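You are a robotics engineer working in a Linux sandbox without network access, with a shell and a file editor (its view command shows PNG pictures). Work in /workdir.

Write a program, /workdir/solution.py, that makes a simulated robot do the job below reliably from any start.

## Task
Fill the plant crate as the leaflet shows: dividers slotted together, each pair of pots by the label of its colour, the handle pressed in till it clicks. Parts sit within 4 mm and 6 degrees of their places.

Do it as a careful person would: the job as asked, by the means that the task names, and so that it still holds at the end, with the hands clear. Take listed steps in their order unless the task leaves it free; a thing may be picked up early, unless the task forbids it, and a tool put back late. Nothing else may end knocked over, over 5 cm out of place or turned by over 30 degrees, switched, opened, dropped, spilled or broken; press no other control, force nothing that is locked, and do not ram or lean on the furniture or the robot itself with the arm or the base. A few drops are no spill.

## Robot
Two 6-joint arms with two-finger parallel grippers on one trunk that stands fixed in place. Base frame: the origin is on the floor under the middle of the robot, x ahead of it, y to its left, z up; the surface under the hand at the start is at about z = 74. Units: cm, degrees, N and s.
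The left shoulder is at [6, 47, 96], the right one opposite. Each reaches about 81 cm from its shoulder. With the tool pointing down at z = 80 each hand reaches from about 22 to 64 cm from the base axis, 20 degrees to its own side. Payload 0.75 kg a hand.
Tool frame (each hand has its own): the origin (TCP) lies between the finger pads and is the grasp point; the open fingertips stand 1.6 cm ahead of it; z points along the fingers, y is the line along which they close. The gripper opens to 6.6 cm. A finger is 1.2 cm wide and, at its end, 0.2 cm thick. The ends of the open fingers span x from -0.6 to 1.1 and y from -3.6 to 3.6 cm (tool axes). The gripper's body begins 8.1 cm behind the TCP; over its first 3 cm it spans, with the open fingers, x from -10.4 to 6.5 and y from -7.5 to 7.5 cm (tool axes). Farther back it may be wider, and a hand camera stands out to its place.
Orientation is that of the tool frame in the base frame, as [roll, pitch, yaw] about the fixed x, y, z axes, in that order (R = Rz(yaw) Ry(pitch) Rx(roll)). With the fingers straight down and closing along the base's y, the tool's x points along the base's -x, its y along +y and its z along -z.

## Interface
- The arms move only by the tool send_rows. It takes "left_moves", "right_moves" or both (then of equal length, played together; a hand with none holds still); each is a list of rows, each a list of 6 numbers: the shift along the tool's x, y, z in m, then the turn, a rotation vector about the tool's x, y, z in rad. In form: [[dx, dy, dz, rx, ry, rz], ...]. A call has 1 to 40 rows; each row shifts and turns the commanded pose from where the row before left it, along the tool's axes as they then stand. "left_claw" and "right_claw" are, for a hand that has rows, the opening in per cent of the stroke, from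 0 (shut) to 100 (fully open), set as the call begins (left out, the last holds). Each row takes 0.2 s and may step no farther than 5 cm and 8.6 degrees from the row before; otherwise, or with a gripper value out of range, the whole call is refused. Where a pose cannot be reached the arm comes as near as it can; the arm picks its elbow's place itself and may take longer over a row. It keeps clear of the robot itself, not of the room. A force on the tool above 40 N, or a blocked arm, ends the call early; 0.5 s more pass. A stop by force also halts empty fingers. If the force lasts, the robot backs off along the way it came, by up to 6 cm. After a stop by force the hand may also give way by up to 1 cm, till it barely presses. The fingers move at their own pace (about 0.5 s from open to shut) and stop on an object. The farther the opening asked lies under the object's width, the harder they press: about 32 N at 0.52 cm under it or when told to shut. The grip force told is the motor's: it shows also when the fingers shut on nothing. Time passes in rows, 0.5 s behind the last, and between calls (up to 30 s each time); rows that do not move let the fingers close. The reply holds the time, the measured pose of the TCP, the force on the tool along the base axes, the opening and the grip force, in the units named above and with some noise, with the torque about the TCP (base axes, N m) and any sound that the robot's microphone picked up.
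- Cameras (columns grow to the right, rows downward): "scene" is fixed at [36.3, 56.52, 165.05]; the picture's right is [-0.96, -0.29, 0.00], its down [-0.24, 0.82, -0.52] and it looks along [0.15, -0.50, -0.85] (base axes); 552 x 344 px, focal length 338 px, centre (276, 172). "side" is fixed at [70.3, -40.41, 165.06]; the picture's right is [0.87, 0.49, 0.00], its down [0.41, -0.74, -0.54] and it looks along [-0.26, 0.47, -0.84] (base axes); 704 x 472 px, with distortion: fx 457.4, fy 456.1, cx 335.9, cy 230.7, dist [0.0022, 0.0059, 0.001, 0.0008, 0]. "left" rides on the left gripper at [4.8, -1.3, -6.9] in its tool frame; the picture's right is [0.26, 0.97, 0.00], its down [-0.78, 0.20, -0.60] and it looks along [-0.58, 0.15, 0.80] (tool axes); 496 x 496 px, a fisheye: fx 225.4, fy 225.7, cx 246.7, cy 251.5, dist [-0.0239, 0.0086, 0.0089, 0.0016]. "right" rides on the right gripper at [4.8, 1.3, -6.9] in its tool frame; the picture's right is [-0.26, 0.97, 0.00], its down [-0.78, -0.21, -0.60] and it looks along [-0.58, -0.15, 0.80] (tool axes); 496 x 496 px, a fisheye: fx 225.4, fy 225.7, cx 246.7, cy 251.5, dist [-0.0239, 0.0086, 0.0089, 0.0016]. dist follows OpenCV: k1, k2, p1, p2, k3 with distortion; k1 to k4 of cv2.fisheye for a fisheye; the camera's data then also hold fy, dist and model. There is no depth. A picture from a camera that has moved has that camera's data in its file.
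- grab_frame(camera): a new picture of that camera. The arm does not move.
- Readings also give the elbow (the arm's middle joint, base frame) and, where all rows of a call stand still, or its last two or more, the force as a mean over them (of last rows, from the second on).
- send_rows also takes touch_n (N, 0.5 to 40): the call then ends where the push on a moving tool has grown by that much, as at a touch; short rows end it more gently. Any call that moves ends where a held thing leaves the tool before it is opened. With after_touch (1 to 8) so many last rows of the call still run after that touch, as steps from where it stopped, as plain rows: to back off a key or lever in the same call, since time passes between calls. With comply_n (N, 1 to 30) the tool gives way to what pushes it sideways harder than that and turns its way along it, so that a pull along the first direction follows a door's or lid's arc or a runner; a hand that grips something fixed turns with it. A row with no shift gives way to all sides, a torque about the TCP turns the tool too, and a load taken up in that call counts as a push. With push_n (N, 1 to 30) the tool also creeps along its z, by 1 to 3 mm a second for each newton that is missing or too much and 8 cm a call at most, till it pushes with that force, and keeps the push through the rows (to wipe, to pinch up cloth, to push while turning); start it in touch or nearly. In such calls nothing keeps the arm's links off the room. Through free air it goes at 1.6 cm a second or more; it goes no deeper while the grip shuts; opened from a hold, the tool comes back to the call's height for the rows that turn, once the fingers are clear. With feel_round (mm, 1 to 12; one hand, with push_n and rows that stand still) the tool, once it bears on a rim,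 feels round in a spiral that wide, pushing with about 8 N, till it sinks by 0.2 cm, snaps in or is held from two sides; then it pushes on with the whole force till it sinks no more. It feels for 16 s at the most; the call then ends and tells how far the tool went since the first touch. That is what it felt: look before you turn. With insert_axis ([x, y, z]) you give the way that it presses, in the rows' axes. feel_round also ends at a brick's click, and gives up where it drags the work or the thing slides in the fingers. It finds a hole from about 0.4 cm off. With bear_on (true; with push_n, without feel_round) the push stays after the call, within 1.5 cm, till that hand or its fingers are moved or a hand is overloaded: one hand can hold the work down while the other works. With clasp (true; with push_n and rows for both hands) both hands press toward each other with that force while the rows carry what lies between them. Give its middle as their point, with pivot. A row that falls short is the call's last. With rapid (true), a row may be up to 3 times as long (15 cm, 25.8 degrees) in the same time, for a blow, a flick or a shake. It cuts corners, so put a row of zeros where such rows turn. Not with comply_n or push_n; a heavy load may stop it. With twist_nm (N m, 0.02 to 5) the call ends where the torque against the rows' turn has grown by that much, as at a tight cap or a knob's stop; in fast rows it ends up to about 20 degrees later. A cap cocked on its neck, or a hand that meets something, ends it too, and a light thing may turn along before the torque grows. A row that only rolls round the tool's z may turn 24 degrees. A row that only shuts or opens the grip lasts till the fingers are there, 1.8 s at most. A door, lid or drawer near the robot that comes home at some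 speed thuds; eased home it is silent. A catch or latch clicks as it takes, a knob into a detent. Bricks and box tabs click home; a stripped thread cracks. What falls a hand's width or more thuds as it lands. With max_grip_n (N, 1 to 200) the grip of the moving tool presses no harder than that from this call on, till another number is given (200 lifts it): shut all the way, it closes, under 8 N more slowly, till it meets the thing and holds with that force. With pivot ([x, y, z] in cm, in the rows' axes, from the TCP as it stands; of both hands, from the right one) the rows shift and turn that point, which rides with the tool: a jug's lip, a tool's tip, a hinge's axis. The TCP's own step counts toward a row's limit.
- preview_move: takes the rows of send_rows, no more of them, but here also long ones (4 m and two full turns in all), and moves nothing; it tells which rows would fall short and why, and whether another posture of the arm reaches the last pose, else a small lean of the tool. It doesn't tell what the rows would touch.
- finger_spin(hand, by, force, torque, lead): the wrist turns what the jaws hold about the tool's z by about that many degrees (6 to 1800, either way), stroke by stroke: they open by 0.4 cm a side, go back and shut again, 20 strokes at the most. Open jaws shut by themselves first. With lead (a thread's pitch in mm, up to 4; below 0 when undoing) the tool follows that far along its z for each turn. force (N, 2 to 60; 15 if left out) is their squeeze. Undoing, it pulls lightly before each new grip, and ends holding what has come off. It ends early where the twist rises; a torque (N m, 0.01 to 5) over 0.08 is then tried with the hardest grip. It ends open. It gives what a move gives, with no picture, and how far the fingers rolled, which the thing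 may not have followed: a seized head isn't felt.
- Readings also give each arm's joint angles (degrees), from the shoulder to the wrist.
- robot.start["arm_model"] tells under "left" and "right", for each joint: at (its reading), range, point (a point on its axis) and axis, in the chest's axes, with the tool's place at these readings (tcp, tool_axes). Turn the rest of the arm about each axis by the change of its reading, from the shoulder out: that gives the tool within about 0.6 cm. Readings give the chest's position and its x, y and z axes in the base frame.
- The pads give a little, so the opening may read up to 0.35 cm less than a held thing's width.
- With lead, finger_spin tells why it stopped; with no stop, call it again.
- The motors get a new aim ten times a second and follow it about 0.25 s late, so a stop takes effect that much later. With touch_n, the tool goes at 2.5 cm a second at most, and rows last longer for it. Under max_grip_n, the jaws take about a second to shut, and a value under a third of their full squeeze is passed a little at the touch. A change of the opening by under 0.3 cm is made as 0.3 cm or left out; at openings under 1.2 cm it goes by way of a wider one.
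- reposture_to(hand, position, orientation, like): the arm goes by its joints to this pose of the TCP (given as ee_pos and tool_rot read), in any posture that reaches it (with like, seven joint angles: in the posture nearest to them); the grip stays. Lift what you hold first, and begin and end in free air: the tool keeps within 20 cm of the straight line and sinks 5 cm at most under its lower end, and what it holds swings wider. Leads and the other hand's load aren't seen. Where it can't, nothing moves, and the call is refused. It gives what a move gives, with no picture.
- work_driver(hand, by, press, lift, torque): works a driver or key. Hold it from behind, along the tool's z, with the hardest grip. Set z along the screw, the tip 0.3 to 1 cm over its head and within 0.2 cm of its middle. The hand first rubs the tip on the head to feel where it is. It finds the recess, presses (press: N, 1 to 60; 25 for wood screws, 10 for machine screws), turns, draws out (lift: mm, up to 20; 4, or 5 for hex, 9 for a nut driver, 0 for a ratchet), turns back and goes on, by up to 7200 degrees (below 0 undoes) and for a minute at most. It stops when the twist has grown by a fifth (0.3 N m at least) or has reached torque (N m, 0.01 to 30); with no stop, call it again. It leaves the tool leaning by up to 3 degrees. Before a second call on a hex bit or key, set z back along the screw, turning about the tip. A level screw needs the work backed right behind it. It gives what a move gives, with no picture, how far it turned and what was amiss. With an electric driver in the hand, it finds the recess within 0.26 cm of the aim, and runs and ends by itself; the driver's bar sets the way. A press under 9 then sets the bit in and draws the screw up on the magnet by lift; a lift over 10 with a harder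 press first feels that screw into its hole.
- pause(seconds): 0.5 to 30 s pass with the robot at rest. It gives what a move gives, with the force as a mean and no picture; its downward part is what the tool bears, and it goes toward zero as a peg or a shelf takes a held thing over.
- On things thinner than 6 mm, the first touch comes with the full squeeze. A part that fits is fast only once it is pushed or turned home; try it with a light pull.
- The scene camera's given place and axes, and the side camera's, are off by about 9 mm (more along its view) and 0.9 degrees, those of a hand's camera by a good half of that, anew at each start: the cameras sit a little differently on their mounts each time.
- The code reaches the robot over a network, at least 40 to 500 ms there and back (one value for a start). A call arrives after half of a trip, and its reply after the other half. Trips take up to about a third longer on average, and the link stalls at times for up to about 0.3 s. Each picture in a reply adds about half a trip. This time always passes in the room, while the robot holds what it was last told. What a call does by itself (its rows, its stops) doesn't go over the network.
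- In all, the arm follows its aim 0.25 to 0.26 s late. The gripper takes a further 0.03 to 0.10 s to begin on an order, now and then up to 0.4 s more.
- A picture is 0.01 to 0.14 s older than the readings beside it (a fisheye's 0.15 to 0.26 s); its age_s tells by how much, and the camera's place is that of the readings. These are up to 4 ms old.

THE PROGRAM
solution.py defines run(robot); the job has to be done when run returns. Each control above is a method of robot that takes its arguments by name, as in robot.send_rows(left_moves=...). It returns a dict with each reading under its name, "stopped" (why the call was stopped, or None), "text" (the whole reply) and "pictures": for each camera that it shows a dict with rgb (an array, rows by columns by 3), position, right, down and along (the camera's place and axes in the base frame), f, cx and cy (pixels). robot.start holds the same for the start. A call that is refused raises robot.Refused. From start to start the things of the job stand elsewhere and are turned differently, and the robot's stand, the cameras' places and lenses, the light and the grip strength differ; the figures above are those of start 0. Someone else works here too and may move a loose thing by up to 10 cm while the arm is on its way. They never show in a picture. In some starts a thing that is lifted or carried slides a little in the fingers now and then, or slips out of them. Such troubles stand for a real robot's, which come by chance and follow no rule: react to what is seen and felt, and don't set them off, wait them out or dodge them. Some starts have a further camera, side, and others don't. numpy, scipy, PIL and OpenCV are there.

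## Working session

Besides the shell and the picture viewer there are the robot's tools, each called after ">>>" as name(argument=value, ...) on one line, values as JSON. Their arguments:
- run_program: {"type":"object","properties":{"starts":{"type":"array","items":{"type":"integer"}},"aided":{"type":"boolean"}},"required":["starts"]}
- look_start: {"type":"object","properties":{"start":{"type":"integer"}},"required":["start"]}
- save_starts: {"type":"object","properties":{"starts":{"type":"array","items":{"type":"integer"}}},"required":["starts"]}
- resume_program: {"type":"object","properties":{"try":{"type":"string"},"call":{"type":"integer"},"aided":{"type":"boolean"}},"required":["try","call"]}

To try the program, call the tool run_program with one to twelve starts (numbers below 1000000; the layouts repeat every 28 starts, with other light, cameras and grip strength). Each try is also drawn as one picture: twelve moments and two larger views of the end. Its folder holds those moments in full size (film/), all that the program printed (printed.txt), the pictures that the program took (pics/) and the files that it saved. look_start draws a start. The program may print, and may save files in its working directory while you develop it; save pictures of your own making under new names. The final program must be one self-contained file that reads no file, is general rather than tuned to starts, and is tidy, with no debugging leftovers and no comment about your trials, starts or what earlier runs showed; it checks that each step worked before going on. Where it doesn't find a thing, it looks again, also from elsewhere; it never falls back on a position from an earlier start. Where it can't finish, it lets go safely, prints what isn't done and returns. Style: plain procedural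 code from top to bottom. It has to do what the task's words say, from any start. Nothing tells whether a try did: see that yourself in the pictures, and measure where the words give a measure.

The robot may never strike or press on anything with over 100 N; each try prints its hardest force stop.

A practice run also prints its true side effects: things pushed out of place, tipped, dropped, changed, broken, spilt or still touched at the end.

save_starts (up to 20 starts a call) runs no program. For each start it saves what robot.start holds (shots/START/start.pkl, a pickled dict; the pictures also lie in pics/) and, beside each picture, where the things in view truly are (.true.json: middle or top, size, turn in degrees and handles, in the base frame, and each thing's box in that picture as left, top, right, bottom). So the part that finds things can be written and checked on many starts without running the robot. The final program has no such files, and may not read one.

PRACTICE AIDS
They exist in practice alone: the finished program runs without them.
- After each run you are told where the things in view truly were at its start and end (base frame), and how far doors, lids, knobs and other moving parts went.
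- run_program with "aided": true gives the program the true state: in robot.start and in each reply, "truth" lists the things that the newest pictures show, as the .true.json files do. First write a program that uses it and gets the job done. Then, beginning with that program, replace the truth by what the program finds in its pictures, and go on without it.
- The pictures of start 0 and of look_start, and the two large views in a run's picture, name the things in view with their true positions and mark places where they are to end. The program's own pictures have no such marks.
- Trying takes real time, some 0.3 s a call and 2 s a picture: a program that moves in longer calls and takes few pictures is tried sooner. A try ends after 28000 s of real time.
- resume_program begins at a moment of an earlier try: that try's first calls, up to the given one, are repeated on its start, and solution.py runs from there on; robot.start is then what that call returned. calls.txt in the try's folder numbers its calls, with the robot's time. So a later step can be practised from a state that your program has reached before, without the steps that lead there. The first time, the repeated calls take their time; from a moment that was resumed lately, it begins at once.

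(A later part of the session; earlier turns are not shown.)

>>> run_program(starts=[38,52,60,61,63,67,71,74,75,78], aided=true)

```text
start 38: the program ran to its end; ended at 1157 s after 679 calls; force stops 0; side effects: crate handle on the floor; picture: runs/048_start38/film.png
truly, at the start (base frame, cm): short divider middle [49.5, 28.3, 76.8], turned -90.0 degrees; short divider middle [53.5, 28.3, 76.8], turned -90.0 degrees; long divider middle [57.5, 28.3, 76.8], turned -90.0 degrees; potted purple pup middle [66.0, -35.9, 78.3], turned 150.0 degrees; potted purple pup middle [40.0, -8.3, 78.3], turned 111.0 degrees; purple label middle [41.5, 20.8, 79.8], turned -90.0 degrees; potted green pup middle [48.0, -17.5, 78.3], turned -80.0 degrees; potted green pup middle [55.2, -31.3, 78.3], turned -29.0 degrees; green label middle [41.5, 35.8, 79.8], turned -90.0 degrees; potted yellow pup middle [37.8, -34.1, 78.3], turned -82.0 degrees; potted yellow pup middle [36.8, -24.7, 78.3], turned -27.0 degrees; yellow label middle [41.5, 28.3, 79.8], turned -90.0 degrees; crate handle middle [65.3, 28.3, 82.4], turned -90.0 degrees; blue potting board middle [52.5, -0.2, 76.1], turned -90.0 degrees; plant crate middle [57.0, -0.2, 77.1], turned -90.0 degrees
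truly, at the end (base frame, cm): short divider middle [42.9, 0.0, 77.1], turned 14.0 degrees; short divider middle [41.3, 6.4, 77.1], turned 14.0 degrees; long divider middle [42.1, 3.3, 77.1], turned -76.0 degrees; potted purple pup middle [43.6, 10.3, 78.9], turned -163.0 degrees; potted purple pup middle [37.3, 8.7, 78.9], turned 123.0 degrees; purple label middle [47.2, 11.3, 80.1], turned -76.0 degrees; potted green pup middle [45.2, 3.9, 78.9], turned -63.0 degrees; potted green pup middle [38.9, 2.3, 78.9], turned 11.0 degrees; green label middle [48.8, 4.9, 80.1], turned -76.0 degrees; potted yellow pup middle [46.9, -2.4, 78.9], turned -58.0 degrees; potted yellow pup middle [39.3, -3.9, 78.9], turned -1.0 degrees; yellow label middle [50.4, -1.6, 80.1], turned -76.0 degrees; crate handle middle [24.4, 7.2, 3.5], turned 118.0 degrees; plant crate middle [42.1, 3.2, 77.1], turned -76.0 degrees; blue potting board middle [52.5, -0.2, 76.1], turned -90.0 degrees
Stopped, as the handle is stuck. Not done: handle, pressing the handle home.

start 52: the program ran to its end; ended at 498 s after 321 calls; force stops 1, the hardest at 40 N; side effects: none; picture: runs/048_start52/film.png
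truly, at the start (base frame, cm): short divider middle [39.5, 28.3, 76.8], turned -90.0 degrees; short divider middle [43.5, 28.3, 76.8], turned -90.0 degrees; long divider middle [47.5, 28.3, 76.8], turned -90.0 degrees; potted purple pup middle [54.1, -32.4, 78.3], turned 84.0 degrees; potted purple pup middle [26.9, -5.2, 78.3], turned 81.0 degrees; purple label middle [31.5, 20.8, 79.8], turned -90.0 degrees; potted green pup middle [47.2, -20.1, 78.3], turned 47.0 degrees; potted green pup middle [44.9, -32.9, 78.3], turned -33.0 degrees; green label middle [31.5, 35.8, 79.8], turned -90.0 degrees; potted yellow pup middle [36.4, -22.8, 78.3], turned -172.0 degrees; potted yellow pup middle [31.2, -12.6, 78.3], turned 135.0 degrees; yellow label middle [31.5, 28.3, 79.8], turned -90.0 degrees; crate handle middle [55.3, 28.3, 82.4], turned -90.0 degrees; blue potting board middle [42.5, -0.2, 76.1], turned -90.0 degrees; plant crate middle [47.0, -0.2, 77.1], turned -90.0 degrees
truly, at the end (base frame, cm): short divider middle [38.8, -1.4, 77.1], turned 4.0 degrees; short divider middle [38.3, 5.1, 77.1], turned 4.0 degrees; long divider middle [38.6, 1.8, 77.1], turned -86.0 degrees; potted purple pup middle [34.7, 8.0, 78.9], turned 129.0 degrees; potted purple pup middle [41.3, 8.6, 78.9], turned 76.0 degrees; purple label middle [45.0, 8.9, 80.1], turned -86.0 degrees; potted green pup middle [35.3, 1.6, 78.9], turned 73.0 degrees; potted green pup middle [41.8, 2.0, 78.9], turned 1.0 degrees; green label middle [45.5, 2.4, 80.1], turned -85.0 degrees; potted yellow pup middle [35.8, -5.0, 78.9], turned -156.0 degrees; potted yellow pup middle [42.3, -4.5, 78.9], turned 131.0 degrees; yellow label middle [46.0, -4.2, 80.1], turned -85.0 degrees; crate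 handle middle [38.6, 1.9, 83.6], turned -86.0 degrees; plant crate middle [38.6, 1.9, 77.1], turned -86.0 degrees; blue potting board middle [42.5, -0.2, 76.1], turned -90.0 degrees; crate leaflet middle [73.8, 1.5, 87.3], turned -93.0 degrees

start 60: the program ran to its end; ended at 571 s after 364 calls; force stops 0; side effects: none; picture: runs/048_start60/film.png
truly, at the start (base frame, cm): short divider middle [49.5, 23.3, 76.8], turned -90.0 degrees; short divider middle [53.5, 23.3, 76.8], turned -90.0 degrees; long divider middle [57.5, 23.3, 76.8], turned -90.0 degrees; potted purple pup middle [66.6, -37.1, 78.3], turned 29.0 degrees; potted purple pup middle [52.2, -47.4, 78.3], turned 117.0 degrees; purple label middle [41.5, 15.8, 79.8], turned -90.0 degrees; potted green pup middle [45.2, -31.4, 78.3], turned 143.0 degrees; potted green pup middle [57.4, -39.9, 78.3], turned -84.0 degrees; green label middle [41.5, 30.8, 79.8], turned -90.0 degrees; potted yellow pup middle [43.0, -16.2, 78.3], turned -81.0 degrees; potted yellow pup middle [45.0, -44.7, 78.3], turned -83.0 degrees; yellow label middle [41.5, 23.3, 79.8], turned -90.0 degrees; crate handle middle [65.3, 23.3, 82.4], turned -90.0 degrees; blue potting board middle [52.5, -5.2, 76.1], turned -90.0 degrees; plant crate middle [57.0, -5.2, 77.1], turned -90.0 degrees
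truly, at the end (base frame, cm): short divider middle [43.8, -4.1, 77.1], turned 8.0 degrees; short divider middle [42.8, 2.5, 77.1], turned 8.0 degrees; long divider middle [43.4, -0.8, 77.1], turned -82.0 degrees; potted purple pup middle [45.7, 6.3, 78.9], turned 73.0 degrees; potted purple pup middle [39.1, 5.3, 78.9], turned 175.0 degrees; purple label middle [49.3, 6.7, 80.1], turned -82.0 degrees; potted green pup middle [46.5, -0.4, 78.9], turned 163.0 degrees; potted green pup middle [39.9, -1.3, 78.9], turned -43.0 degrees; green label middle [50.2, 0.2, 80.1], turned -82.0 degrees; potted yellow pup middle [41.0, -7.8, 78.9], turned -72.0 degrees; potted yellow pup middle [47.4, -6.8, 78.9], turned -42.0 degrees; yellow label middle [51.2, -6.3, 80.1], turned -81.0 degrees; crate handle middle [43.3, -0.8, 83.6], turned -82.0 degrees; plant crate middle [43.3, -0.8, 77.1], turned -82.0 degrees; blue potting board middle [52.6, -5.2, 76.1], turned -90.0 degrees

start 61: the program ran to its end; ended at 507 s after 320 calls; force stops 0; side effects: none; picture: runs/048_start61/film.png
truly, at the start (base frame, cm): short divider middle [49.5, 28.3, 76.8], turned -90.0 degrees; short divider middle [53.5, 28.3, 76.8], turned -90.0 degrees; long divider middle [57.5, 28.3, 76.8], turned -90.0 degrees; potted purple pup middle [54.6, -27.7, 78.3], turned 51.0 degrees; potted purple pup middle [37.1, -10.7, 78.3], turned -9.0 degrees; purple label middle [41.5, 20.8, 79.8], turned -90.0 degrees; potted green pup middle [40.0, -1.2, 78.3], turned -165.0 degrees; potted green pup middle [64.6, -37.3, 78.3], turned 116.0 degrees; green label middle [41.5, 35.8, 79.8], turned -90.0 degrees; potted yellow pup middle [36.8, -31.1, 78.3], turned -7.0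 degrees; potted yellow pup middle [49.5, -37.1, 78.3], turned 103.0 degrees; yellow label middle [41.5, 28.3, 79.8], turned -90.0 degrees; crate handle middle [65.3, 28.3, 82.4], turned -90.0 degrees; blue potting board middle [52.5, -0.2, 76.1], turned -90.0 degrees; plant crate middle [57.0, -0.2, 77.1], turned -90.0 degrees
truly, at the end (base frame, cm): short divider middle [43.8, -0.6, 77.1], turned 10.0 degrees; short divider middle [42.6, 5.9, 77.1], turned 10.0 degrees; long divider middle [43.2, 2.6, 77.1], turned -80.0 degrees; potted purple pup middle [38.8, 8.5, 78.9], turned 88.0 degrees; potted purple pup middle [45.5, 9.7, 78.9], turned -4.0 degrees; purple label middle [49.0, 10.3, 80.1], turned -80.0 degrees; potted green pup middle [46.5, 3.2, 78.9], turned -168.0 degrees; potted green pup middle [40.0, 2.0, 78.9], turned 163.0 degrees; green label middle [50.0, 3.8, 80.1], turned -80.0 degrees; potted yellow pup middle [41.1, -4.3, 78.9], turned 17.0 degrees; potted yellow pup middle [47.5, -3.2, 78.9], turned 137.0 degrees; yellow label middle [51.2, -2.8, 80.1], turned -80.0 degrees; crate handle middle [43.2, 2.6, 83.6], turned -80.0 degrees; plant crate middle [43.2, 2.6, 77.1], turned -80.0 degrees; blue potting board middle [52.6, -0.2, 76.1], turned -90.0 degrees

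start 63: the program ran to its end; ended at 533 s after 300 calls; force stops 0; side effects: none; picture: runs/048_start63/film.png
truly, at the start (base frame, cm): short divider middle [39.5, 33.3, 76.8], turned -90.0 degrees; short divider middle [43.5, 33.3, 76.8], turned -90.0 degrees; long divider middle [47.5, 33.3, 76.8], turned -90.0 degrees; potted purple pup middle [51.7, -32.7, 78.3], turned -151.0 degrees; potted purple pup middle [38.2, -27.4, 78.3], turned -177.0 degrees; purple label middle [31.5, 25.8, 79.8], turned -90.0 degrees; potted green pup middle [33.1, 15.1, 78.3], turned -13.0 degrees; potted green pup middle [52.5, -21.7, 78.3], turned -96.0 degrees; green label middle [31.5, 40.8, 79.8], turned -90.0 degrees; potted yellow pup middle [29.7, -23.8, 78.3], turned -144.0 degrees; potted yellow pup middle [42.0, -16.7, 78.3], turned 25.0 degrees; yellow label middle [31.5, 33.3, 79.8], turned -90.0 degrees; crate handle middle [55.3, 33.3, 82.4], turned -90.0 degrees; plant crate middle [47.0, 4.8, 77.1], turned -90.0 degrees; blue potting board middle [42.5, 4.8, 76.1], turned -90.0 degrees
truly, at the end (base frame, cm): short divider middle [38.0, -1.4, 77.1], turned 0.0 degrees; short divider middle [38.0, 5.2, 77.1], turned 0.0 degrees; long divider middle [38.0, 1.9, 77.1], turned -90.0 degrees; potted purple pup middle [34.8, 8.5, 78.9], turned -106.0 degrees; potted purple pup middle [41.3, 8.5, 78.9], turned -151.0 degrees; purple label middle [45.0, 8.5, 80.1], turned -90.0 degrees; potted green pup middle [34.8, 1.9, 78.9], turned -21.0 degrees; potted green pup middle [41.4, 1.9, 78.9], turned -70.0 degrees; green label middle [45.0, 1.9, 80.1], turned -90.0 degrees; potted yellow pup middle [34.7, -4.7, 78.9], turned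 -132.0 degrees; potted yellow pup middle [41.3, -4.6, 78.9], turned 36.0 degrees; yellow label middle [45.1, -4.7, 80.1], turned -90.0 degrees; crate handle middle [38.0, 1.9, 83.6], turned -90.0 degrees; plant crate middle [38.0, 1.9, 77.1], turned -90.0 degrees; blue potting board middle [42.6, 4.8, 76.1], turned -90.0 degrees; crate leaflet middle [76.9, 12.8, 87.3], turned -103.0 degrees

start 67: the program ran to its end; ended at 1229 s after 1072 calls; force stops 0; side effects: none; picture: runs/048_start67/film.png
truly, at the start (base frame, cm): short divider middle [44.5, 23.3, 76.8], turned -90.0 degrees; short divider middle [48.5, 23.3, 76.8], turned -90.0 degrees; long divider middle [52.5, 23.3, 76.8], turned -90.0 degrees; potted purple pup middle [55.8, -40.9, 78.3], turned 98.0 degrees; potted purple pup middle [33.5, -34.1, 78.3], turned 124.0 degrees; purple label middle [36.5, 15.8, 79.8], turned -90.0 degrees; potted green pup middle [33.3, -5.5, 78.3], turned 134.0 degrees; potted green pup middle [62.3, -33.9, 78.3], turned 50.0 degrees; green label middle [36.5, 30.8, 79.8], turned -90.0 degrees; potted yellow pup middle [36.9, -17.7, 78.3], turned -46.0 degrees; potted yellow pup middle [55.2, -23.2, 78.3], turned -108.0 degrees; yellow label middle [36.5, 23.3, 79.8], turned -90.0 degrees; crate handle middle [60.3, 23.3, 82.4], turned -90.0 degrees; blue potting board middle [47.5, -5.2, 76.1], turned -90.0 degrees; plant crate middle [52.0, -5.2, 77.1], turned -90.0 degrees
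truly, at the end (base frame, cm): short divider middle [43.1, -1.4, 77.1], turned 11.0 degrees; short divider middle [41.8, 5.0, 77.1], turned 11.0 degrees; long divider middle [42.5, 1.8, 77.1], turned -79.0 degrees; potted purple pup middle [38.1, 7.6, 78.9], turned 151.0 degrees; potted purple pup middle [43.9, 8.5, 78.9], turned 108.0 degrees; purple label middle [47.9, 9.6, 80.1], turned -79.0 degrees; potted green pup middle [45.8, 2.5, 78.9], turned 115.0 degrees; potted green pup middle [39.8, 1.6, 78.9], turned 93.0 degrees; green label middle [49.3, 3.1, 80.1], turned -79.0 degrees; potted yellow pup middle [39.5, -5.0, 78.9], turned -55.0 degrees; potted yellow pup middle [47.1, -4.1, 78.9], turned -88.0 degrees; yellow label middle [50.6, -3.3, 80.1], turned -79.0 degrees; crate handle middle [40.6, 14.3, 80.2], turned -82.0 degrees; plant crate middle [42.5, 1.8, 77.1], turned -79.0 degrees; blue potting board middle [47.5, -5.2, 76.1], turned -90.0 degrees
Stopped, as the handle is stuck. Not done: handle, pressing the handle home.

start 71: the program ran to its end; ended at 481 s after 286 calls; force stops 0; side effects: none; picture: runs/048_start71/film.png
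truly, at the start (base frame, cm): short divider middle [39.5, 33.3, 76.8], turned -90.0 degrees; short divider middle [43.5, 33.3, 76.8], turned -90.0 degrees; long divider middle [47.5, 33.3, 76.8], turned -90.0 degrees; potted purple pup middle [48.3, -22.6, 78.3], turned 158.0 degrees; potted purple pup middle [29.2, -15.9, 78.3], turned -162.0 degrees; purple label middle [31.5, 25.8, 79.8], turned -90.0 degrees; potted green pup middle [35.8, -37.5, 78.3], turned 48.0 degrees; potted green pup middle [49.0, -30.8, 78.3], turned -52.0 degrees; green label middle [31.5, 40.8, 79.8], turned -90.0 degrees; potted yellow pup middle [28.5, -23.6, 78.3], turned -69.0 degrees; potted yellow pup middle [51.9, -14.1, 78.3], turned -153.0 degrees; yellow label middle [31.5, 33.3, 79.8], turned -90.0 degrees; crate handle middle [55.3, 33.3, 82.4], turned -90.0 degrees; blue potting board middle [42.5, 4.8, 76.1], turned -90.0 degrees; plant crate middle [47.0, 4.8, 77.1], turned -90.0 degrees
truly, at the end (base frame, cm): short divider middle [37.8, -0.3, 77.1], turned 0.0 degrees; short divider middle [37.8, 6.3, 77.1], turned 0.0 degrees; long divider middle [37.8, 3.0, 77.1], turned -90.0 degrees; potted purple pup middle [34.5, 9.6, 78.9], turned -168.0 degrees; potted purple pup middle [40.9, 9.6, 78.9], turned -156.0 degrees; purple label middle [44.7, 9.6, 80.1], turned -90.0 degrees; potted green pup middle [41.1, 3.1, 78.9], turned 85.0 degrees; potted green pup middle [34.4, 2.9, 78.9], turned -9.0 degrees; green label middle [44.8, 3.0, 80.1], turned -90.0 degrees; potted yellow pup middle [34.6, -3.6, 78.9], turned -58.0 degrees; potted yellow pup middle [41.0, -3.6, 78.9], turned -138.0 degrees; yellow label middle [44.8, -3.6, 80.1], turned -90.0 degrees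; crate handle middle [37.8, 2.9, 83.6], turned -90.0 degrees; plant crate middle [37.8, 2.9, 77.1], turned -90.0 degrees; blue potting board middle [42.5, 4.8, 76.1], turned -90.0 degrees; crate leaflet middle [77.9, 4.6, 87.3], turned -109.0 degrees

start 74: the program ran to its end; ended at 580 s after 342 calls; force stops 0; side effects: none; picture: runs/048_start74/film.png
truly, at the start (base frame, cm): short divider middle [44.5, 33.3, 76.8], turned -90.0 degrees; short divider middle [48.5, 33.3, 76.8], turned -90.0 degrees; long divider middle [52.5, 33.3, 76.8], turned -90.0 degrees; potted purple pup middle [59.6, -21.3, 78.3], turned 110.0 degrees; potted purple pup middle [41.7, -26.2, 78.3], turned -96.0 degrees; purple label middle [36.5, 25.8, 79.8], turned -90.0 degrees; potted green pup middle [42.0, -38.1, 78.3], turned -153.0 degrees; potted green pup middle [56.0, -30.8, 78.3], turned -117.0 degrees; green label middle [36.5, 40.8, 79.8], turned -90.0 degrees; potted yellow pup middle [31.6, -7.2, 78.3], turned 155.0 degrees; potted yellow pup middle [33.8, 3.3, 78.3], turned -75.0 degrees; yellow label middle [36.5, 33.3, 79.8], turned -90.0 degrees; crate handle middle [60.3, 33.3, 82.4], turned -90.0 degrees; plant crate middle [52.0, 4.8, 77.1], turned -90.0 degrees; blue potting board middle [47.5, 4.8, 76.1], turned -90.0 degrees
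truly, at the end (base frame, cm): short divider middle [39.1, -1.5, 77.1], turned 4.0 degrees; short divider middle [38.7, 5.1, 77.1], turned 4.0 degrees; long divider middle [39.0, 1.7, 77.1], turned -86.0 degrees; potted purple pup middle [41.6, 8.6, 78.9], turned 141.0 degrees; potted purple pup middle [35.1, 8.0, 78.9], turned -63.0 degrees; purple label middle [45.4, 8.8, 80.1], turned -86.0 degrees; potted green pup middle [35.6, 1.7, 78.9], turned -108.0 degrees; potted green pup middle [42.2, 2.0, 78.9], turned -82.0 degrees; green label middle [45.9, 2.3, 80.1], turned -86.0 degrees; potted yellow pup middle [36.1, -5.1, 78.9], turned 153.0 degrees; potted yellow pup middle [42.6, -4.6, 78.9], turned -88.0 degrees; yellow label middle [46.3, -4.3, 80.1], turned -86.0 degrees; crate handle middle [38.9, 1.8, 83.6], turned -86.0 degrees; plant crate middle [38.9, 1.8, 77.1], turned -86.0 degrees; blue potting board middle [47.5, 4.8, 76.1], turned -90.0 degrees

start 75: the program ran to its end; ended at 494 s after 298 calls; force stops 0; side effects: none; picture: runs/048_start75/film.png
truly, at the start (base frame, cm): short divider middle [39.5, 23.3, 76.8], turned -90.0 degrees; short divider middle [43.5, 23.3, 76.8], turned -90.0 degrees; long divider middle [47.5, 23.3, 76.8], turned -90.0 degrees; potted purple pup middle [52.9, -35.4, 78.3], turned -95.0 degrees; potted purple pup middle [29.0, -39.4, 78.3], turned -154.0 degrees; purple label middle [31.5, 15.8, 79.8], turned -90.0 degrees; potted green pup middle [30.7, -26.8, 78.3], turned 116.0 degrees; potted green pup middle [53.1, -41.8, 78.3], turned -2.0 degrees; green label middle [31.5, 30.8, 79.8], turned -90.0 degrees; potted yellow pup middle [38.3, -41.3, 78.3], turned 4.0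 degrees; potted yellow pup middle [47.2, -46.6, 78.3], turned 91.0 degrees; yellow label middle [31.5, 23.3, 79.8], turned -90.0 degrees; crate handle middle [55.3, 23.3, 82.4], turned -90.0 degrees; blue potting board middle [42.5, -5.2, 76.1], turned -90.0 degrees; plant crate middle [47.0, -5.2, 77.1], turned -90.0 degrees
truly, at the end (base frame, cm): short divider middle [36.7, -1.7, 77.1], turned 0.0 degrees; short divider middle [36.8, 4.9, 77.1], turned 0.0 degrees; long divider middle [36.8, 1.5, 77.1], turned -90.0 degrees; potted purple pup middle [40.1, 8.1, 78.9], turned -77.0 degrees; potted purple pup middle [33.3, 8.3, 78.9], turned -4.0 degrees; purple label middle [43.7, 8.2, 80.1], turned -90.0 degrees; potted green pup middle [40.0, 1.6, 78.9], turned 132.0 degrees; potted green pup middle [33.4, 1.4, 78.9], turned 52.0 degrees; green label middle [43.7, 1.6, 80.1], turned -90.0 degrees; potted yellow pup middle [40.1, -4.9, 78.9], turned 45.0 degrees; potted yellow pup middle [33.4, -4.9, 78.9], turned 148.0 degrees; yellow label middle [43.7, -5.0, 80.1], turned -90.0 degrees; crate handle middle [36.7, 1.6, 83.6], turned -90.0 degrees; plant crate middle [36.7, 1.6, 77.1], turned -90.0 degrees; blue potting board middle [42.5, -5.2, 76.1], turned -90.0 degrees; crate leaflet middle [75.5, -3.0, 87.3], turned -87.0 degrees

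start 78: the program ran to its end; ended at 595 s after 346 calls; force stops 0; side effects: none; picture: runs/048_start78/film.png
truly, at the start (base frame, cm): short divider middle [49.5, 33.3, 76.8], turned -90.0 degrees; short divider middle [53.5, 33.3, 76.8], turned -90.0 degrees; long divider middle [57.5, 33.3, 76.8], turned -90.0 degrees; potted purple pup middle [65.3, -20.6, 78.3], turned -167.0 degrees; potted purple pup middle [61.3, -35.6, 78.3], turned -92.0 degrees; purple label middle [41.5, 25.8, 79.8], turned -90.0 degrees; potted green pup middle [50.4, -14.7, 78.3], turned 134.0 degrees; potted green pup middle [64.9, -28.5, 78.3], turned 49.0 degrees; green label middle [41.5, 40.8, 79.8], turned -90.0 degrees; potted yellow pup middle [42.8, -30.9, 78.3], turned -170.0 degrees; potted yellow pup middle [38.2, -22.7, 78.3], turned -28.0 degrees; yellow label middle [41.5, 33.3, 79.8], turned -90.0 degrees; crate handle middle [65.3, 33.3, 82.4], turned -90.0 degrees; blue potting board middle [52.5, 4.8, 76.1], turned -90.0 degrees; plant crate middle [57.0, 4.8, 77.1], turned -90.0 degrees
truly, at the end (base frame, cm): short divider middle [43.3, -1.0, 77.1], turned 12.0 degrees; short divider middle [41.8, 5.4, 77.1], turned 12.0 degrees; long divider middle [42.6, 2.1, 77.1], turned -78.0 degrees; potted purple pup middle [38.1, 8.0, 78.9], turned -130.0 degrees; potted purple pup middle [44.5, 9.3, 78.9], turned -46.0 degrees; purple label middle [48.0, 10.2, 80.1], turned -78.0 degrees; potted green pup middle [45.8, 2.9, 78.9], turned 150.0 degrees; potted green pup middle [39.4, 1.4, 78.9], turned 88.0 degrees; green label middle [49.4, 3.7, 80.1], turned -78.0 degrees; potted yellow pup middle [40.8, -4.8, 78.9], turned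 -142.0 degrees; potted yellow pup middle [47.1, -3.6, 78.9], turned -18.0 degrees; yellow label middle [50.8, -2.7, 80.1], turned -78.0 degrees; crate handle middle [42.6, 2.2, 83.6], turned -78.0 degrees; plant crate middle [42.6, 2.2, 77.1], turned -78.0 degrees; blue potting board middle [52.5, 4.8, 76.1], turned -90.0 degrees
```

```bash
cd /workdir; for s in 38 67; do echo "=== $s"; grep -v TRUTH runs/048_start$s/log.txt | sed -n '/^STEP 15/,$p' | cut -c1-150 | head -75; done
```

```text
=== 38
STEP 15 purple label checkpoint 282
  look 284 l:board 224/295 l:handl 142/222
   grasp miss [-0.85  1.32 -0.2   0.22  0.02 -0.07]
   gap 1.57
  look 287 l:board 121/162 l:handl 80/101
   BINDS [-5.28  3.46 27.32  0.59  0.9   0.07]
  look 294 l:board 139/186 l:crate 172/197 l:handl 85/120 r:board 139/200 r:crate 116/130 r:handl 115/140
checkpoint 294
  look 300 l:board 126/173 l:crate 186/194 l:handl 89/120 r:board 146/202 r:crate 112/125 r:handl 113/140
   hover [ 0.23  1.31  3.27 -0.73  1.31  2.1 ]
   SLIDE handle [ 0.54 -0.2  -1.96] [ 3.65 -3.74  0.47]
  look 303 l:board 128/174 l:crate 166/185 l:handl 93/110 r:board 147/200 r:crate 108/123 r:handl 122/141
   entered [  0.22  -0.26 -13.84  -1.22   0.14  -0.21]
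  look 311 l:board 145/204 l:crate 157/179 l:handl 95/126 r:board 147/200 r:crate 110/127 r:handl 116/140
   hover [-1.92  2.7   0.86 -1.91  2.7   0.8 ]
   BINDS [-3.02  4.17  4.7   0.79  0.59 -0.17]
  look 320 l:board 149/213 l:crate 160/177 l:handl 100/128 r:board 147/200 r:crate 113/127 r:handl 121/139
   hover [-1.48  4.13  0.61 -3.15  4.14  0.42]
   BINDS [-3.89  5.07  5.03  1.03  0.85 -0.35]
  look 330 l:board 162/231 l:crate 160/176 l:handl 104/127 r:board 152/203 r:crate 111/128 r:handl 112/138
   hover [-3.12  5.1   2.31 -5.36  5.11  3.93]
  look 333 l:board 153/218 l:crate 166/176 l:handl 103/127 r:board 147/200 r:crate 110/125 r:handl 112/139
   entered [-2.57  2.41 -0.37 -3.11  2.41 -0.04]
  look 340 l:board 164/234 l:crate 165/174 l:handl 102/127 r:board 148/200 r:crate 107/126 r:handl 119/138
   hover [-1.76  5.06 -0.59 -3.38  5.07  0.08]
  look 347 l:board 169/244 l:crate 156/176 l:handl 97/127 r:board 145/200 r:crate 112/129 r:handl 121/138
   hover [-1.97  3.49  5.06 -2.73  3.5   7.08]
  look 353 l:board 180/256 l:crate 150/171 l:handl 103/128 r:board 153/206 r:crate 109/127 r:handl 117/138
   hover [-5.24  6.7  -0.83 -5.7   6.7   0.15]
   BINDS [-2.17  2.87  3.61  0.56  0.35 -0.08]
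   SLIDE handle [ 1.06  1.12 -2.88] [1.87 0.84 0.34]
  look 358 l:board 164/236 l:crate 150/176 l:handl 90/122 r:board 145/201 r:crate 108/125 r:handl 120/137
   entered [-6.69  2.04 -0.32 -5.68  2.04 -0.14]
   BINDS [-3.36  4.12  0.85  0.72  0.55  0.14]
   SLIDE handle [ 0.71  0.51 -1.22] [ 0.04 -3.07 -0.04]
  look 366 l:board 169/244 l:crate 140/168 l:handl 90/115 r:board 146/200 r:crate 106/121 r:handl 125/136
   hover [ 0.67 -0.33 -8.27 -2.6  -0.16 -0.02]
  look 373 l:board 218/302 l:crate 151/171 l:handl 103/124 r:board 152/205 r:crate 113/130 r:handl 110/137
   hover [-3.96  2.54  9.1  -5.55  2.63 15.25]
  look 379 l:board 230/315 l:crate 161/171 l:handl 101/123 r:board 148/199 r:crate 113/132 r:handl 113/137
   hover [-2.19  2.7  14.07 -0.76  2.73 16.98]
  look 382 l:board 198/275 l:crate 151/169 l:handl 86/119 r:board 152/201 r:crate 111/126 r:handl 110/136
   entered [-3.44  5.66 -0.63 -2.6   5.66  0.17]
   BINDS [-0.71  0.77  5.96  0.07  0.19 -0.26]
  look 391 l:board 197/276 l:crate 151/167 l:handl 86/120 r:board 149/200 r:crate 111/127 r:handl 113/136
   hover [-2.46  3.43 -0.1  -2.54  3.43  0.67]
   SLIDE handle [-3.56 -8.18 10.24] [0.31 1.4  1.07]
  look 398 l:board 206/288 l:crate 165/166 l:handl 58/120 r:board 153/203 r:crate 112/128 r:handl 98/135
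   hover [ 5.14 11.09  5.78  0.67 11.22 -0.78]
   BINDS [-5.82  4.57  2.92  0.39  0.49 -0.24]
   SLIDE handle [  4.39   7.6  -10.93] [ 0.41 -2.72 -0.81]
  look 407 l:board 188/266 l:crate 162/176 l:handl 89/120 r:board 139/201 r:crate 109/125 r:handl 117/135
   hover [-6.84 -7.26  5.13 -5.97 -6.88 18.5 ]
  look 410 l:board 203/290 l:crate 158/170 l:handl 77/111 r:board 144/201 r:crate 109/123 r:handl 107/131
   entered [-4.9   1.73 -1.17 -2.24  1.75 -0.44]
   BINDS [-3.92  7.16  2.05  1.13  0.56 -0.11]
   BINDS [-5.73  7.46  2.95  0.94  0.82  0.03]
   SLIDE handle [ 1.8  -2.41 -2.8 ] [ 4.93 -3.23  1.09]
  look 420 l:board 222/316 l:crate 146/146 l:handl 71/112 r:board 156/211 r:crate 112/131 r:handl 85/114
   hover [ -6.56  16.42 -10.73 -14.85  16.63  -5.08]
  look 427 l:board 231/328 l:crate 153/165 l:handl 75/119 r:board 153/211 r:crate 113/132 r:handl 73/96
   hover [ -8.55  16.82  -4.26 -12.09  16.86  -2.49]
  look 435 l:board 242/340 l:crate 146/170 l:handl 75/121 r:board 154/211 r:crate 114/132 r:handl 71/87
   hover [-10.32  19.45  -6.85 -11.    19.46  -4.63]
   BINDS [-2.86  3.58  6.87  0.62  0.42 -0.16]
   BINDS [-3.58  7.64  6.69  1.08  0.85  0.02]
  look 442 l:board 238/334 l:crate 151/170 l:handl 71/125 r:board 156/211 r:crate 120/135 r:handl 65/83
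   entered [ -4.34  14.79  -5.08 -12.71  15.27   7.66]
   BINDS [-1.81  3.72  5.    0.74  0.43 -0.2 ]
TROUBLE 444 the handle doesn't go into its sockets
checkpoint 444
Trying again: the handle doesn't go into its sockets.
   FREE l [-1.05 -0.96  6.69 -0.28 -0.2   0.18]
  look 447 l:board 256/373 l:crate 149/158 l:handl 73/124 r:board 155/211 r:crate 118/134 r:handl 56/83
checkpoint 447
=== 67
STEP 15 purple label checkpoint 302
  look 304 l:board 183/269 l:handl 180/218
   grasp miss [ 0.65  0.42  2.6   0.13 -0.32  0.1 ]
   gap 1.8
  look 307 l:board 103/157 l:handl 80/94
  look 312 l:board 158/198 l:crate 163/199 l:handl 78/112 r:board 118/159 r:crate 89/121 r:handl 114/144
checkpoint 312
  look 318 l:board 152/197 l:crate 167/185 l:handl 74/117 r:board 122/161 r:crate 102/120 r:handl 129/142
   hover [-1.48  4.56  1.06 -0.38  4.57 -0.13]
  look 325 l:board 156/197 l:crate 162/180 l:handl 92/116 r:board 119/160 r:crate 102/121 r:handl 125/142
   hover [-0.79  3.56  1.41 -1.6   3.56  1.78]
  look 332 l:board 156/197 l:crate 161/180 l:handl 101/121 r:board 123/161 r:crate 94/118 r:handl 120/143
   hover [-1.11  2.47 -1.3  -1.59  2.47 -0.42]
   BINDS [-3.02  4.43  6.5   0.79  0.55  0.19]
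   SLIDE handle [ 0.78 -0.67 -3.24] [ 2.4  -2.7   0.39]
  look 339 l:board 150/193 l:crate 151/170 l:handl 76/97 r:board 122/160 r:crate 84/117 r:handl 114/142
   entered [  0.1    0.35 -12.77  -3.32   0.69  -0.57]
  look 347 l:board 182/242 l:crate 149/168 l:handl 93/106 r:board 120/158 r:crate 95/121 r:handl 123/139
   hover [-3.29  2.66  2.34 -5.35  2.67  3.05]
  look 353 l:board 205/270 l:crate 145/160 l:handl 95/110 r:board 119/158 r:crate 98/121 r:handl 122/139
   hover [-3.72  7.35 -0.08 -2.81  7.35 -0.22]
  look 360 l:board 221/293 l:crate 142/154 l:handl 102/112 r:board 115/155 r:crate 96/123 r:handl 124/140
   hover [-3.37 10.73  0.09 -5.77 10.74  0.19]
   BINDS [-4.85  7.56  1.16  1.38  0.83 -0.25]
   SLIDE handle [ 0.44 -0.09 -0.83] [ 4.13 -0.81  1.52]
  look 366 l:board 227/298 l:crate 144/151 l:handl 90/107 r:board 114/157 r:crate 93/121 r:handl 116/134
   entered [-4.2  14.15 -4.96 -7.08 14.17 -5.75]
   BINDS [-6.11 10.18  3.39  1.52  0.92 -0.35]
   BINDS [-6.68  8.92  8.75  1.34  0.86 -0.3 ]
   BINDS [-6.24 10.11  5.54  1.6   1.03 -0.28]
  look 379 l:board 228/316 l:crate 142/149 l:handl 101/113 r:board 113/154 r:crate 100/122 r:handl 122/134
   hover [-5.84 10.46  0.23 -7.46 10.46  0.45]
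   BINDS [-4.72  5.92  2.09  1.05  0.87 -0.25]
  look 387 l:board 239/324 l:crate 140/144 l:handl 105/119 r:board 114/150 r:crate 102/123 r:handl 105/125
   hover [-5.15 14.02 -4.06 -9.24 14.05 -2.9 ]
   SLIDE handle [-0.41 -0.63  1.17] [-0.73 -4.92 -0.4 ]
  look 394 l:board 255/339 l:crate 129/131 l:handl 104/122 r:board 122/161 r:crate 100/122 r:handl 75/107
   hover [ -4.87  13.87 -13.33 -16.34  14.48  -0.71]
   BINDS [-5.2   7.8   5.92  1.69  0.95 -0.06]
   BINDS [-5.47  8.21  4.98  1.78  0.97 -0.33]
   BINDS [-7.14 10.26  6.84  2.04  1.16 -0.1 ]
   BINDS [-5.98  8.23 12.79  1.39  0.85 -0.24]
  look 406 l:board 290/380 l:crate 111/113 l:handl 108/132 r:board 123/161 r:crate 95/124 r:handl 52/87
   entered [-16.88  31.98 -12.71 -19.04  31.99 -12.92]
   BINDS [-6.5   9.3   3.2   1.59  0.91  0.16]
  look 416 l:board 298/386 l:crate 108/111 l:handl 101/132 r:board 119/157 r:crate 100/122 r:handl 48/71
   hover [-20.79  41.24   0.92 -22.9   41.3   -4.06]
   BINDS [-3.95  7.83  7.06  1.33  0.57 -0.03]
   BINDS [-4.28  7.67  5.57  1.39  0.68  0.  ]
   SLIDE handle [-0.94 -1.56  3.38] [-0.79 -4.63 -0.16]
  look 427 l:board 309/397 l:crate 105/107 l:handl 100/132 r:board 106/139 r:crate 102/122 r:handl 39/62
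   hover [-14.51  35.44 -13.56 -24.88  35.91  -2.66]
   BINDS [-4.92  8.98  2.54  1.87  0.9   0.06]
   BINDS [-4.39 10.68 12.78  1.62  0.7   0.01]
   BINDS [-5.38  8.85 17.57  1.39  0.51  0.03]
   SLIDE handle [ 0.21 -0.48  0.58] [-0.69 -4.91 -0.64]
  look 442 l:board 271/351 l:crate 93/96 l:handl 93/132 r:board 120/151 r:crate 103/121 r:handl 28/50
   hover [-20.98  45.94 -11.13 -28.83  46.53   3.58]
   BINDS [-5.96  9.77 16.55  1.21  0.59  0.04]
   SLIDE handle [ 2.17  4.08 -5.36] [-1.26 -8.18 -1.88]
  look 449 l:board 231/319 l:crate 66/71 l:handl 108/132 r:board 118/150 r:crate 103/124 r:handl 29/43
   entered [-26.7   44.14 -15.78 -38.06  46.24  13.62]
   BINDS [-5.29  9.2  19.33  1.39  0.57  0.19]
   BINDS [-5.95  7.99 21.48  1.11  0.69  0.24]
  KEY 456 left hand out of reach, approached as far as the arm can row 5 (row 5: joint 5 at its end (1 is at the shoulder); short by 0.4 cm and 2.0 de
  KEY 458 left hand out of reach, approached as far as the arm can row 1 (row 1: joint 5 at its end (1 is at the shoulder); short by 0.5 cm and 1.0 de
   SLIDE handle [-0.65 -1.82  2.7 ] [-0.74 -5.9  -0.8 ]
  look 461 l:board 186/256 l:crate 3/8 l:handl 81/131 r:board 117/152 r:crate 99/123 r:handl 25/44
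   hover [-34.    69.23  -5.67 -42.88  70.84  20.58]
  KEY 462 left hand out of reach, approached as far as the arm can row 2 (row 2: joint 5 at its end (1 is at the shoulder); short by 0.5 cm and 0.0 de
   BINDS [-1.21  3.02  1.72  0.53  0.9  -0.69]
  KEY 463 left hand out of reach, approached as far as the arm can row 2 (row 2: joint 5 at its end (1 is at the shoulder); short by 0.4 cm and 1.0 de
  KEY 464 left hand out of reach, approached as far as the arm can row 2 (row 2: joint 5 at its end (1 is at the shoulder); short by 0.8 cm and 0.0 de
   BINDS [-2.25  3.99  2.38  0.8   0.31 -0.26]
  KEY 465 left hand out of reach, approached as far as the arm can row 1 (row 1: joint 5 at its end (1 is at the shoulder); short by 0.4 cm and 1.0 de
```

```bash
cd /workdir; for d in runs/048*; do echo "== $(basename $d)"; grep -E "TROUBLE|ADRIFT|STOP|CRATE|Stopped|moved" $d/log.txt | grep -v "Trying" | cut -c1-130 | head -8; done; cat dev/show.py
```

```text
== 048_start38
TROUBLE 444 the handle doesn't go into its sockets
TROUBLE 543 the handle is stuck
TROUBLE 580 the handle is stuck
TROUBLE 614 the handle is stuck
TROUBLE 634 the handle is stuck
TROUBLE 654 the handle is stuck
TROUBLE 674 the handle is stuck
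Stopped, as the handle is stuck. Not done: handle, pressing the handle home.
== 048_start52
  STOP 315 stopped in row 4 (left hand): the force on the tool passed its limit at 40 N (the readings are from after the stop); th
== 048_start60
TROUBLE 137 the pot 1 is not where it was
TROUBLE 165 a pot stands off the middle of its cell
== 048_start61
TROUBLE 135 the pot 1 is not where it was
== 048_start63
   CRATE? 60 152 [-0.05  0.2  -0.   -0.   -0.   -0.27]
== 048_start67
   ADRIFT right [ 4.26  1.21 10.34  0.72 -0.77 -0.48]
TROUBLE 157 a pot stands off the middle of its cell
TROUBLE 471 the handle is stuck
TROUBLE 649 the handle doesn't go into its sockets
TROUBLE 786 the handle is stuck
TROUBLE 963 the handle doesn't go into its sockets
TROUBLE 989 the handle is stuck
TROUBLE 1018 the handle is stuck
== 048_start71
== 048_start74
   CRATE? 38 113 [ 0.79  0.08 -0.   -0.   -0.   -2.2 ]
TROUBLE 195 a pot stands off the middle of its cell
== 048_start75
== 048_start78
   CRATE? 38 126 [ 0.04 -0.01  0.   -0.   -0.   -0.13]
   ADRIFT right [ 3.25  3.83 13.4   0.81 -0.84 -0.04]
TROUBLE 118 a pot stands off the middle of its cell
TROUBLE 126 the fingers missed the pot 2
TROUBLE 134 the fingers missed the pot 2
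   ADRIFT right [ -1.87  -6.1  -11.25  -0.97   0.74   0.01]
TROUBLE 142 the fingers missed the pot 2
   ADRIFT right [ 3.47  3.95 10.56  0.77 -0.72 -0.29]
# show.py run n[:cam][:x0,y0,x1,y1] ... [-s scale] [-c cols] [-raw]   (crop in the turned picture)
from lib import *
import sys
a=sys.argv[1:]; s=2; cols=2; raw=False
if '-s' in a: i=a.index('-s'); s=float(a[i+1]); del a[i:i+2]
if '-c' in a: i=a.index('-c'); cols=int(a[i+1]); del a[i:i+2]
if '-raw' in a: a.remove('-raw'); raw=True
ims=[]
for w in a[1:]:
    w=w.split(':'); job=job_at(a[0],w[0])
    for p,c,_ in job.views:
        if len(w)>1 and w[1] and c[0]!=w[1]: continue
        im=(cv2.resize(p['rgb'][:,:,::-1],None,fx=s,fy=s,interpolation=cv2.INTER_CUBIC) if raw else draw(p,c,job.things,job.poses,s=s))[::-1,::-1]
        x0,y0,x1,y1=[int(float(v)*s) for v in (w[2].split(',') if len(w)>2 else (0,100,496,496))]
        im=im[y0:y1,x0:x1].copy(); cv2.putText(im,f'{w[0]} {c}',(3,14),0,0.5,(0,255,255),1); ims.append(im)
H=max(i.shape[0] for i in ims);W=max(i.shape[1] for i in ims)
ims=[np.pad(i,((0,H-i.shape[0]),(0,W-i.shape[1]),(0,0))) for i in ims]; cols=min(cols,len(ims))
while len(ims)%cols: ims.append(ims[0]*0)
cv2.imwrite('/workdir/dev/m1.png',np.vstack([np.hstack(ims[i:i+cols]) for i in range(0,len(ims),cols)]))
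```

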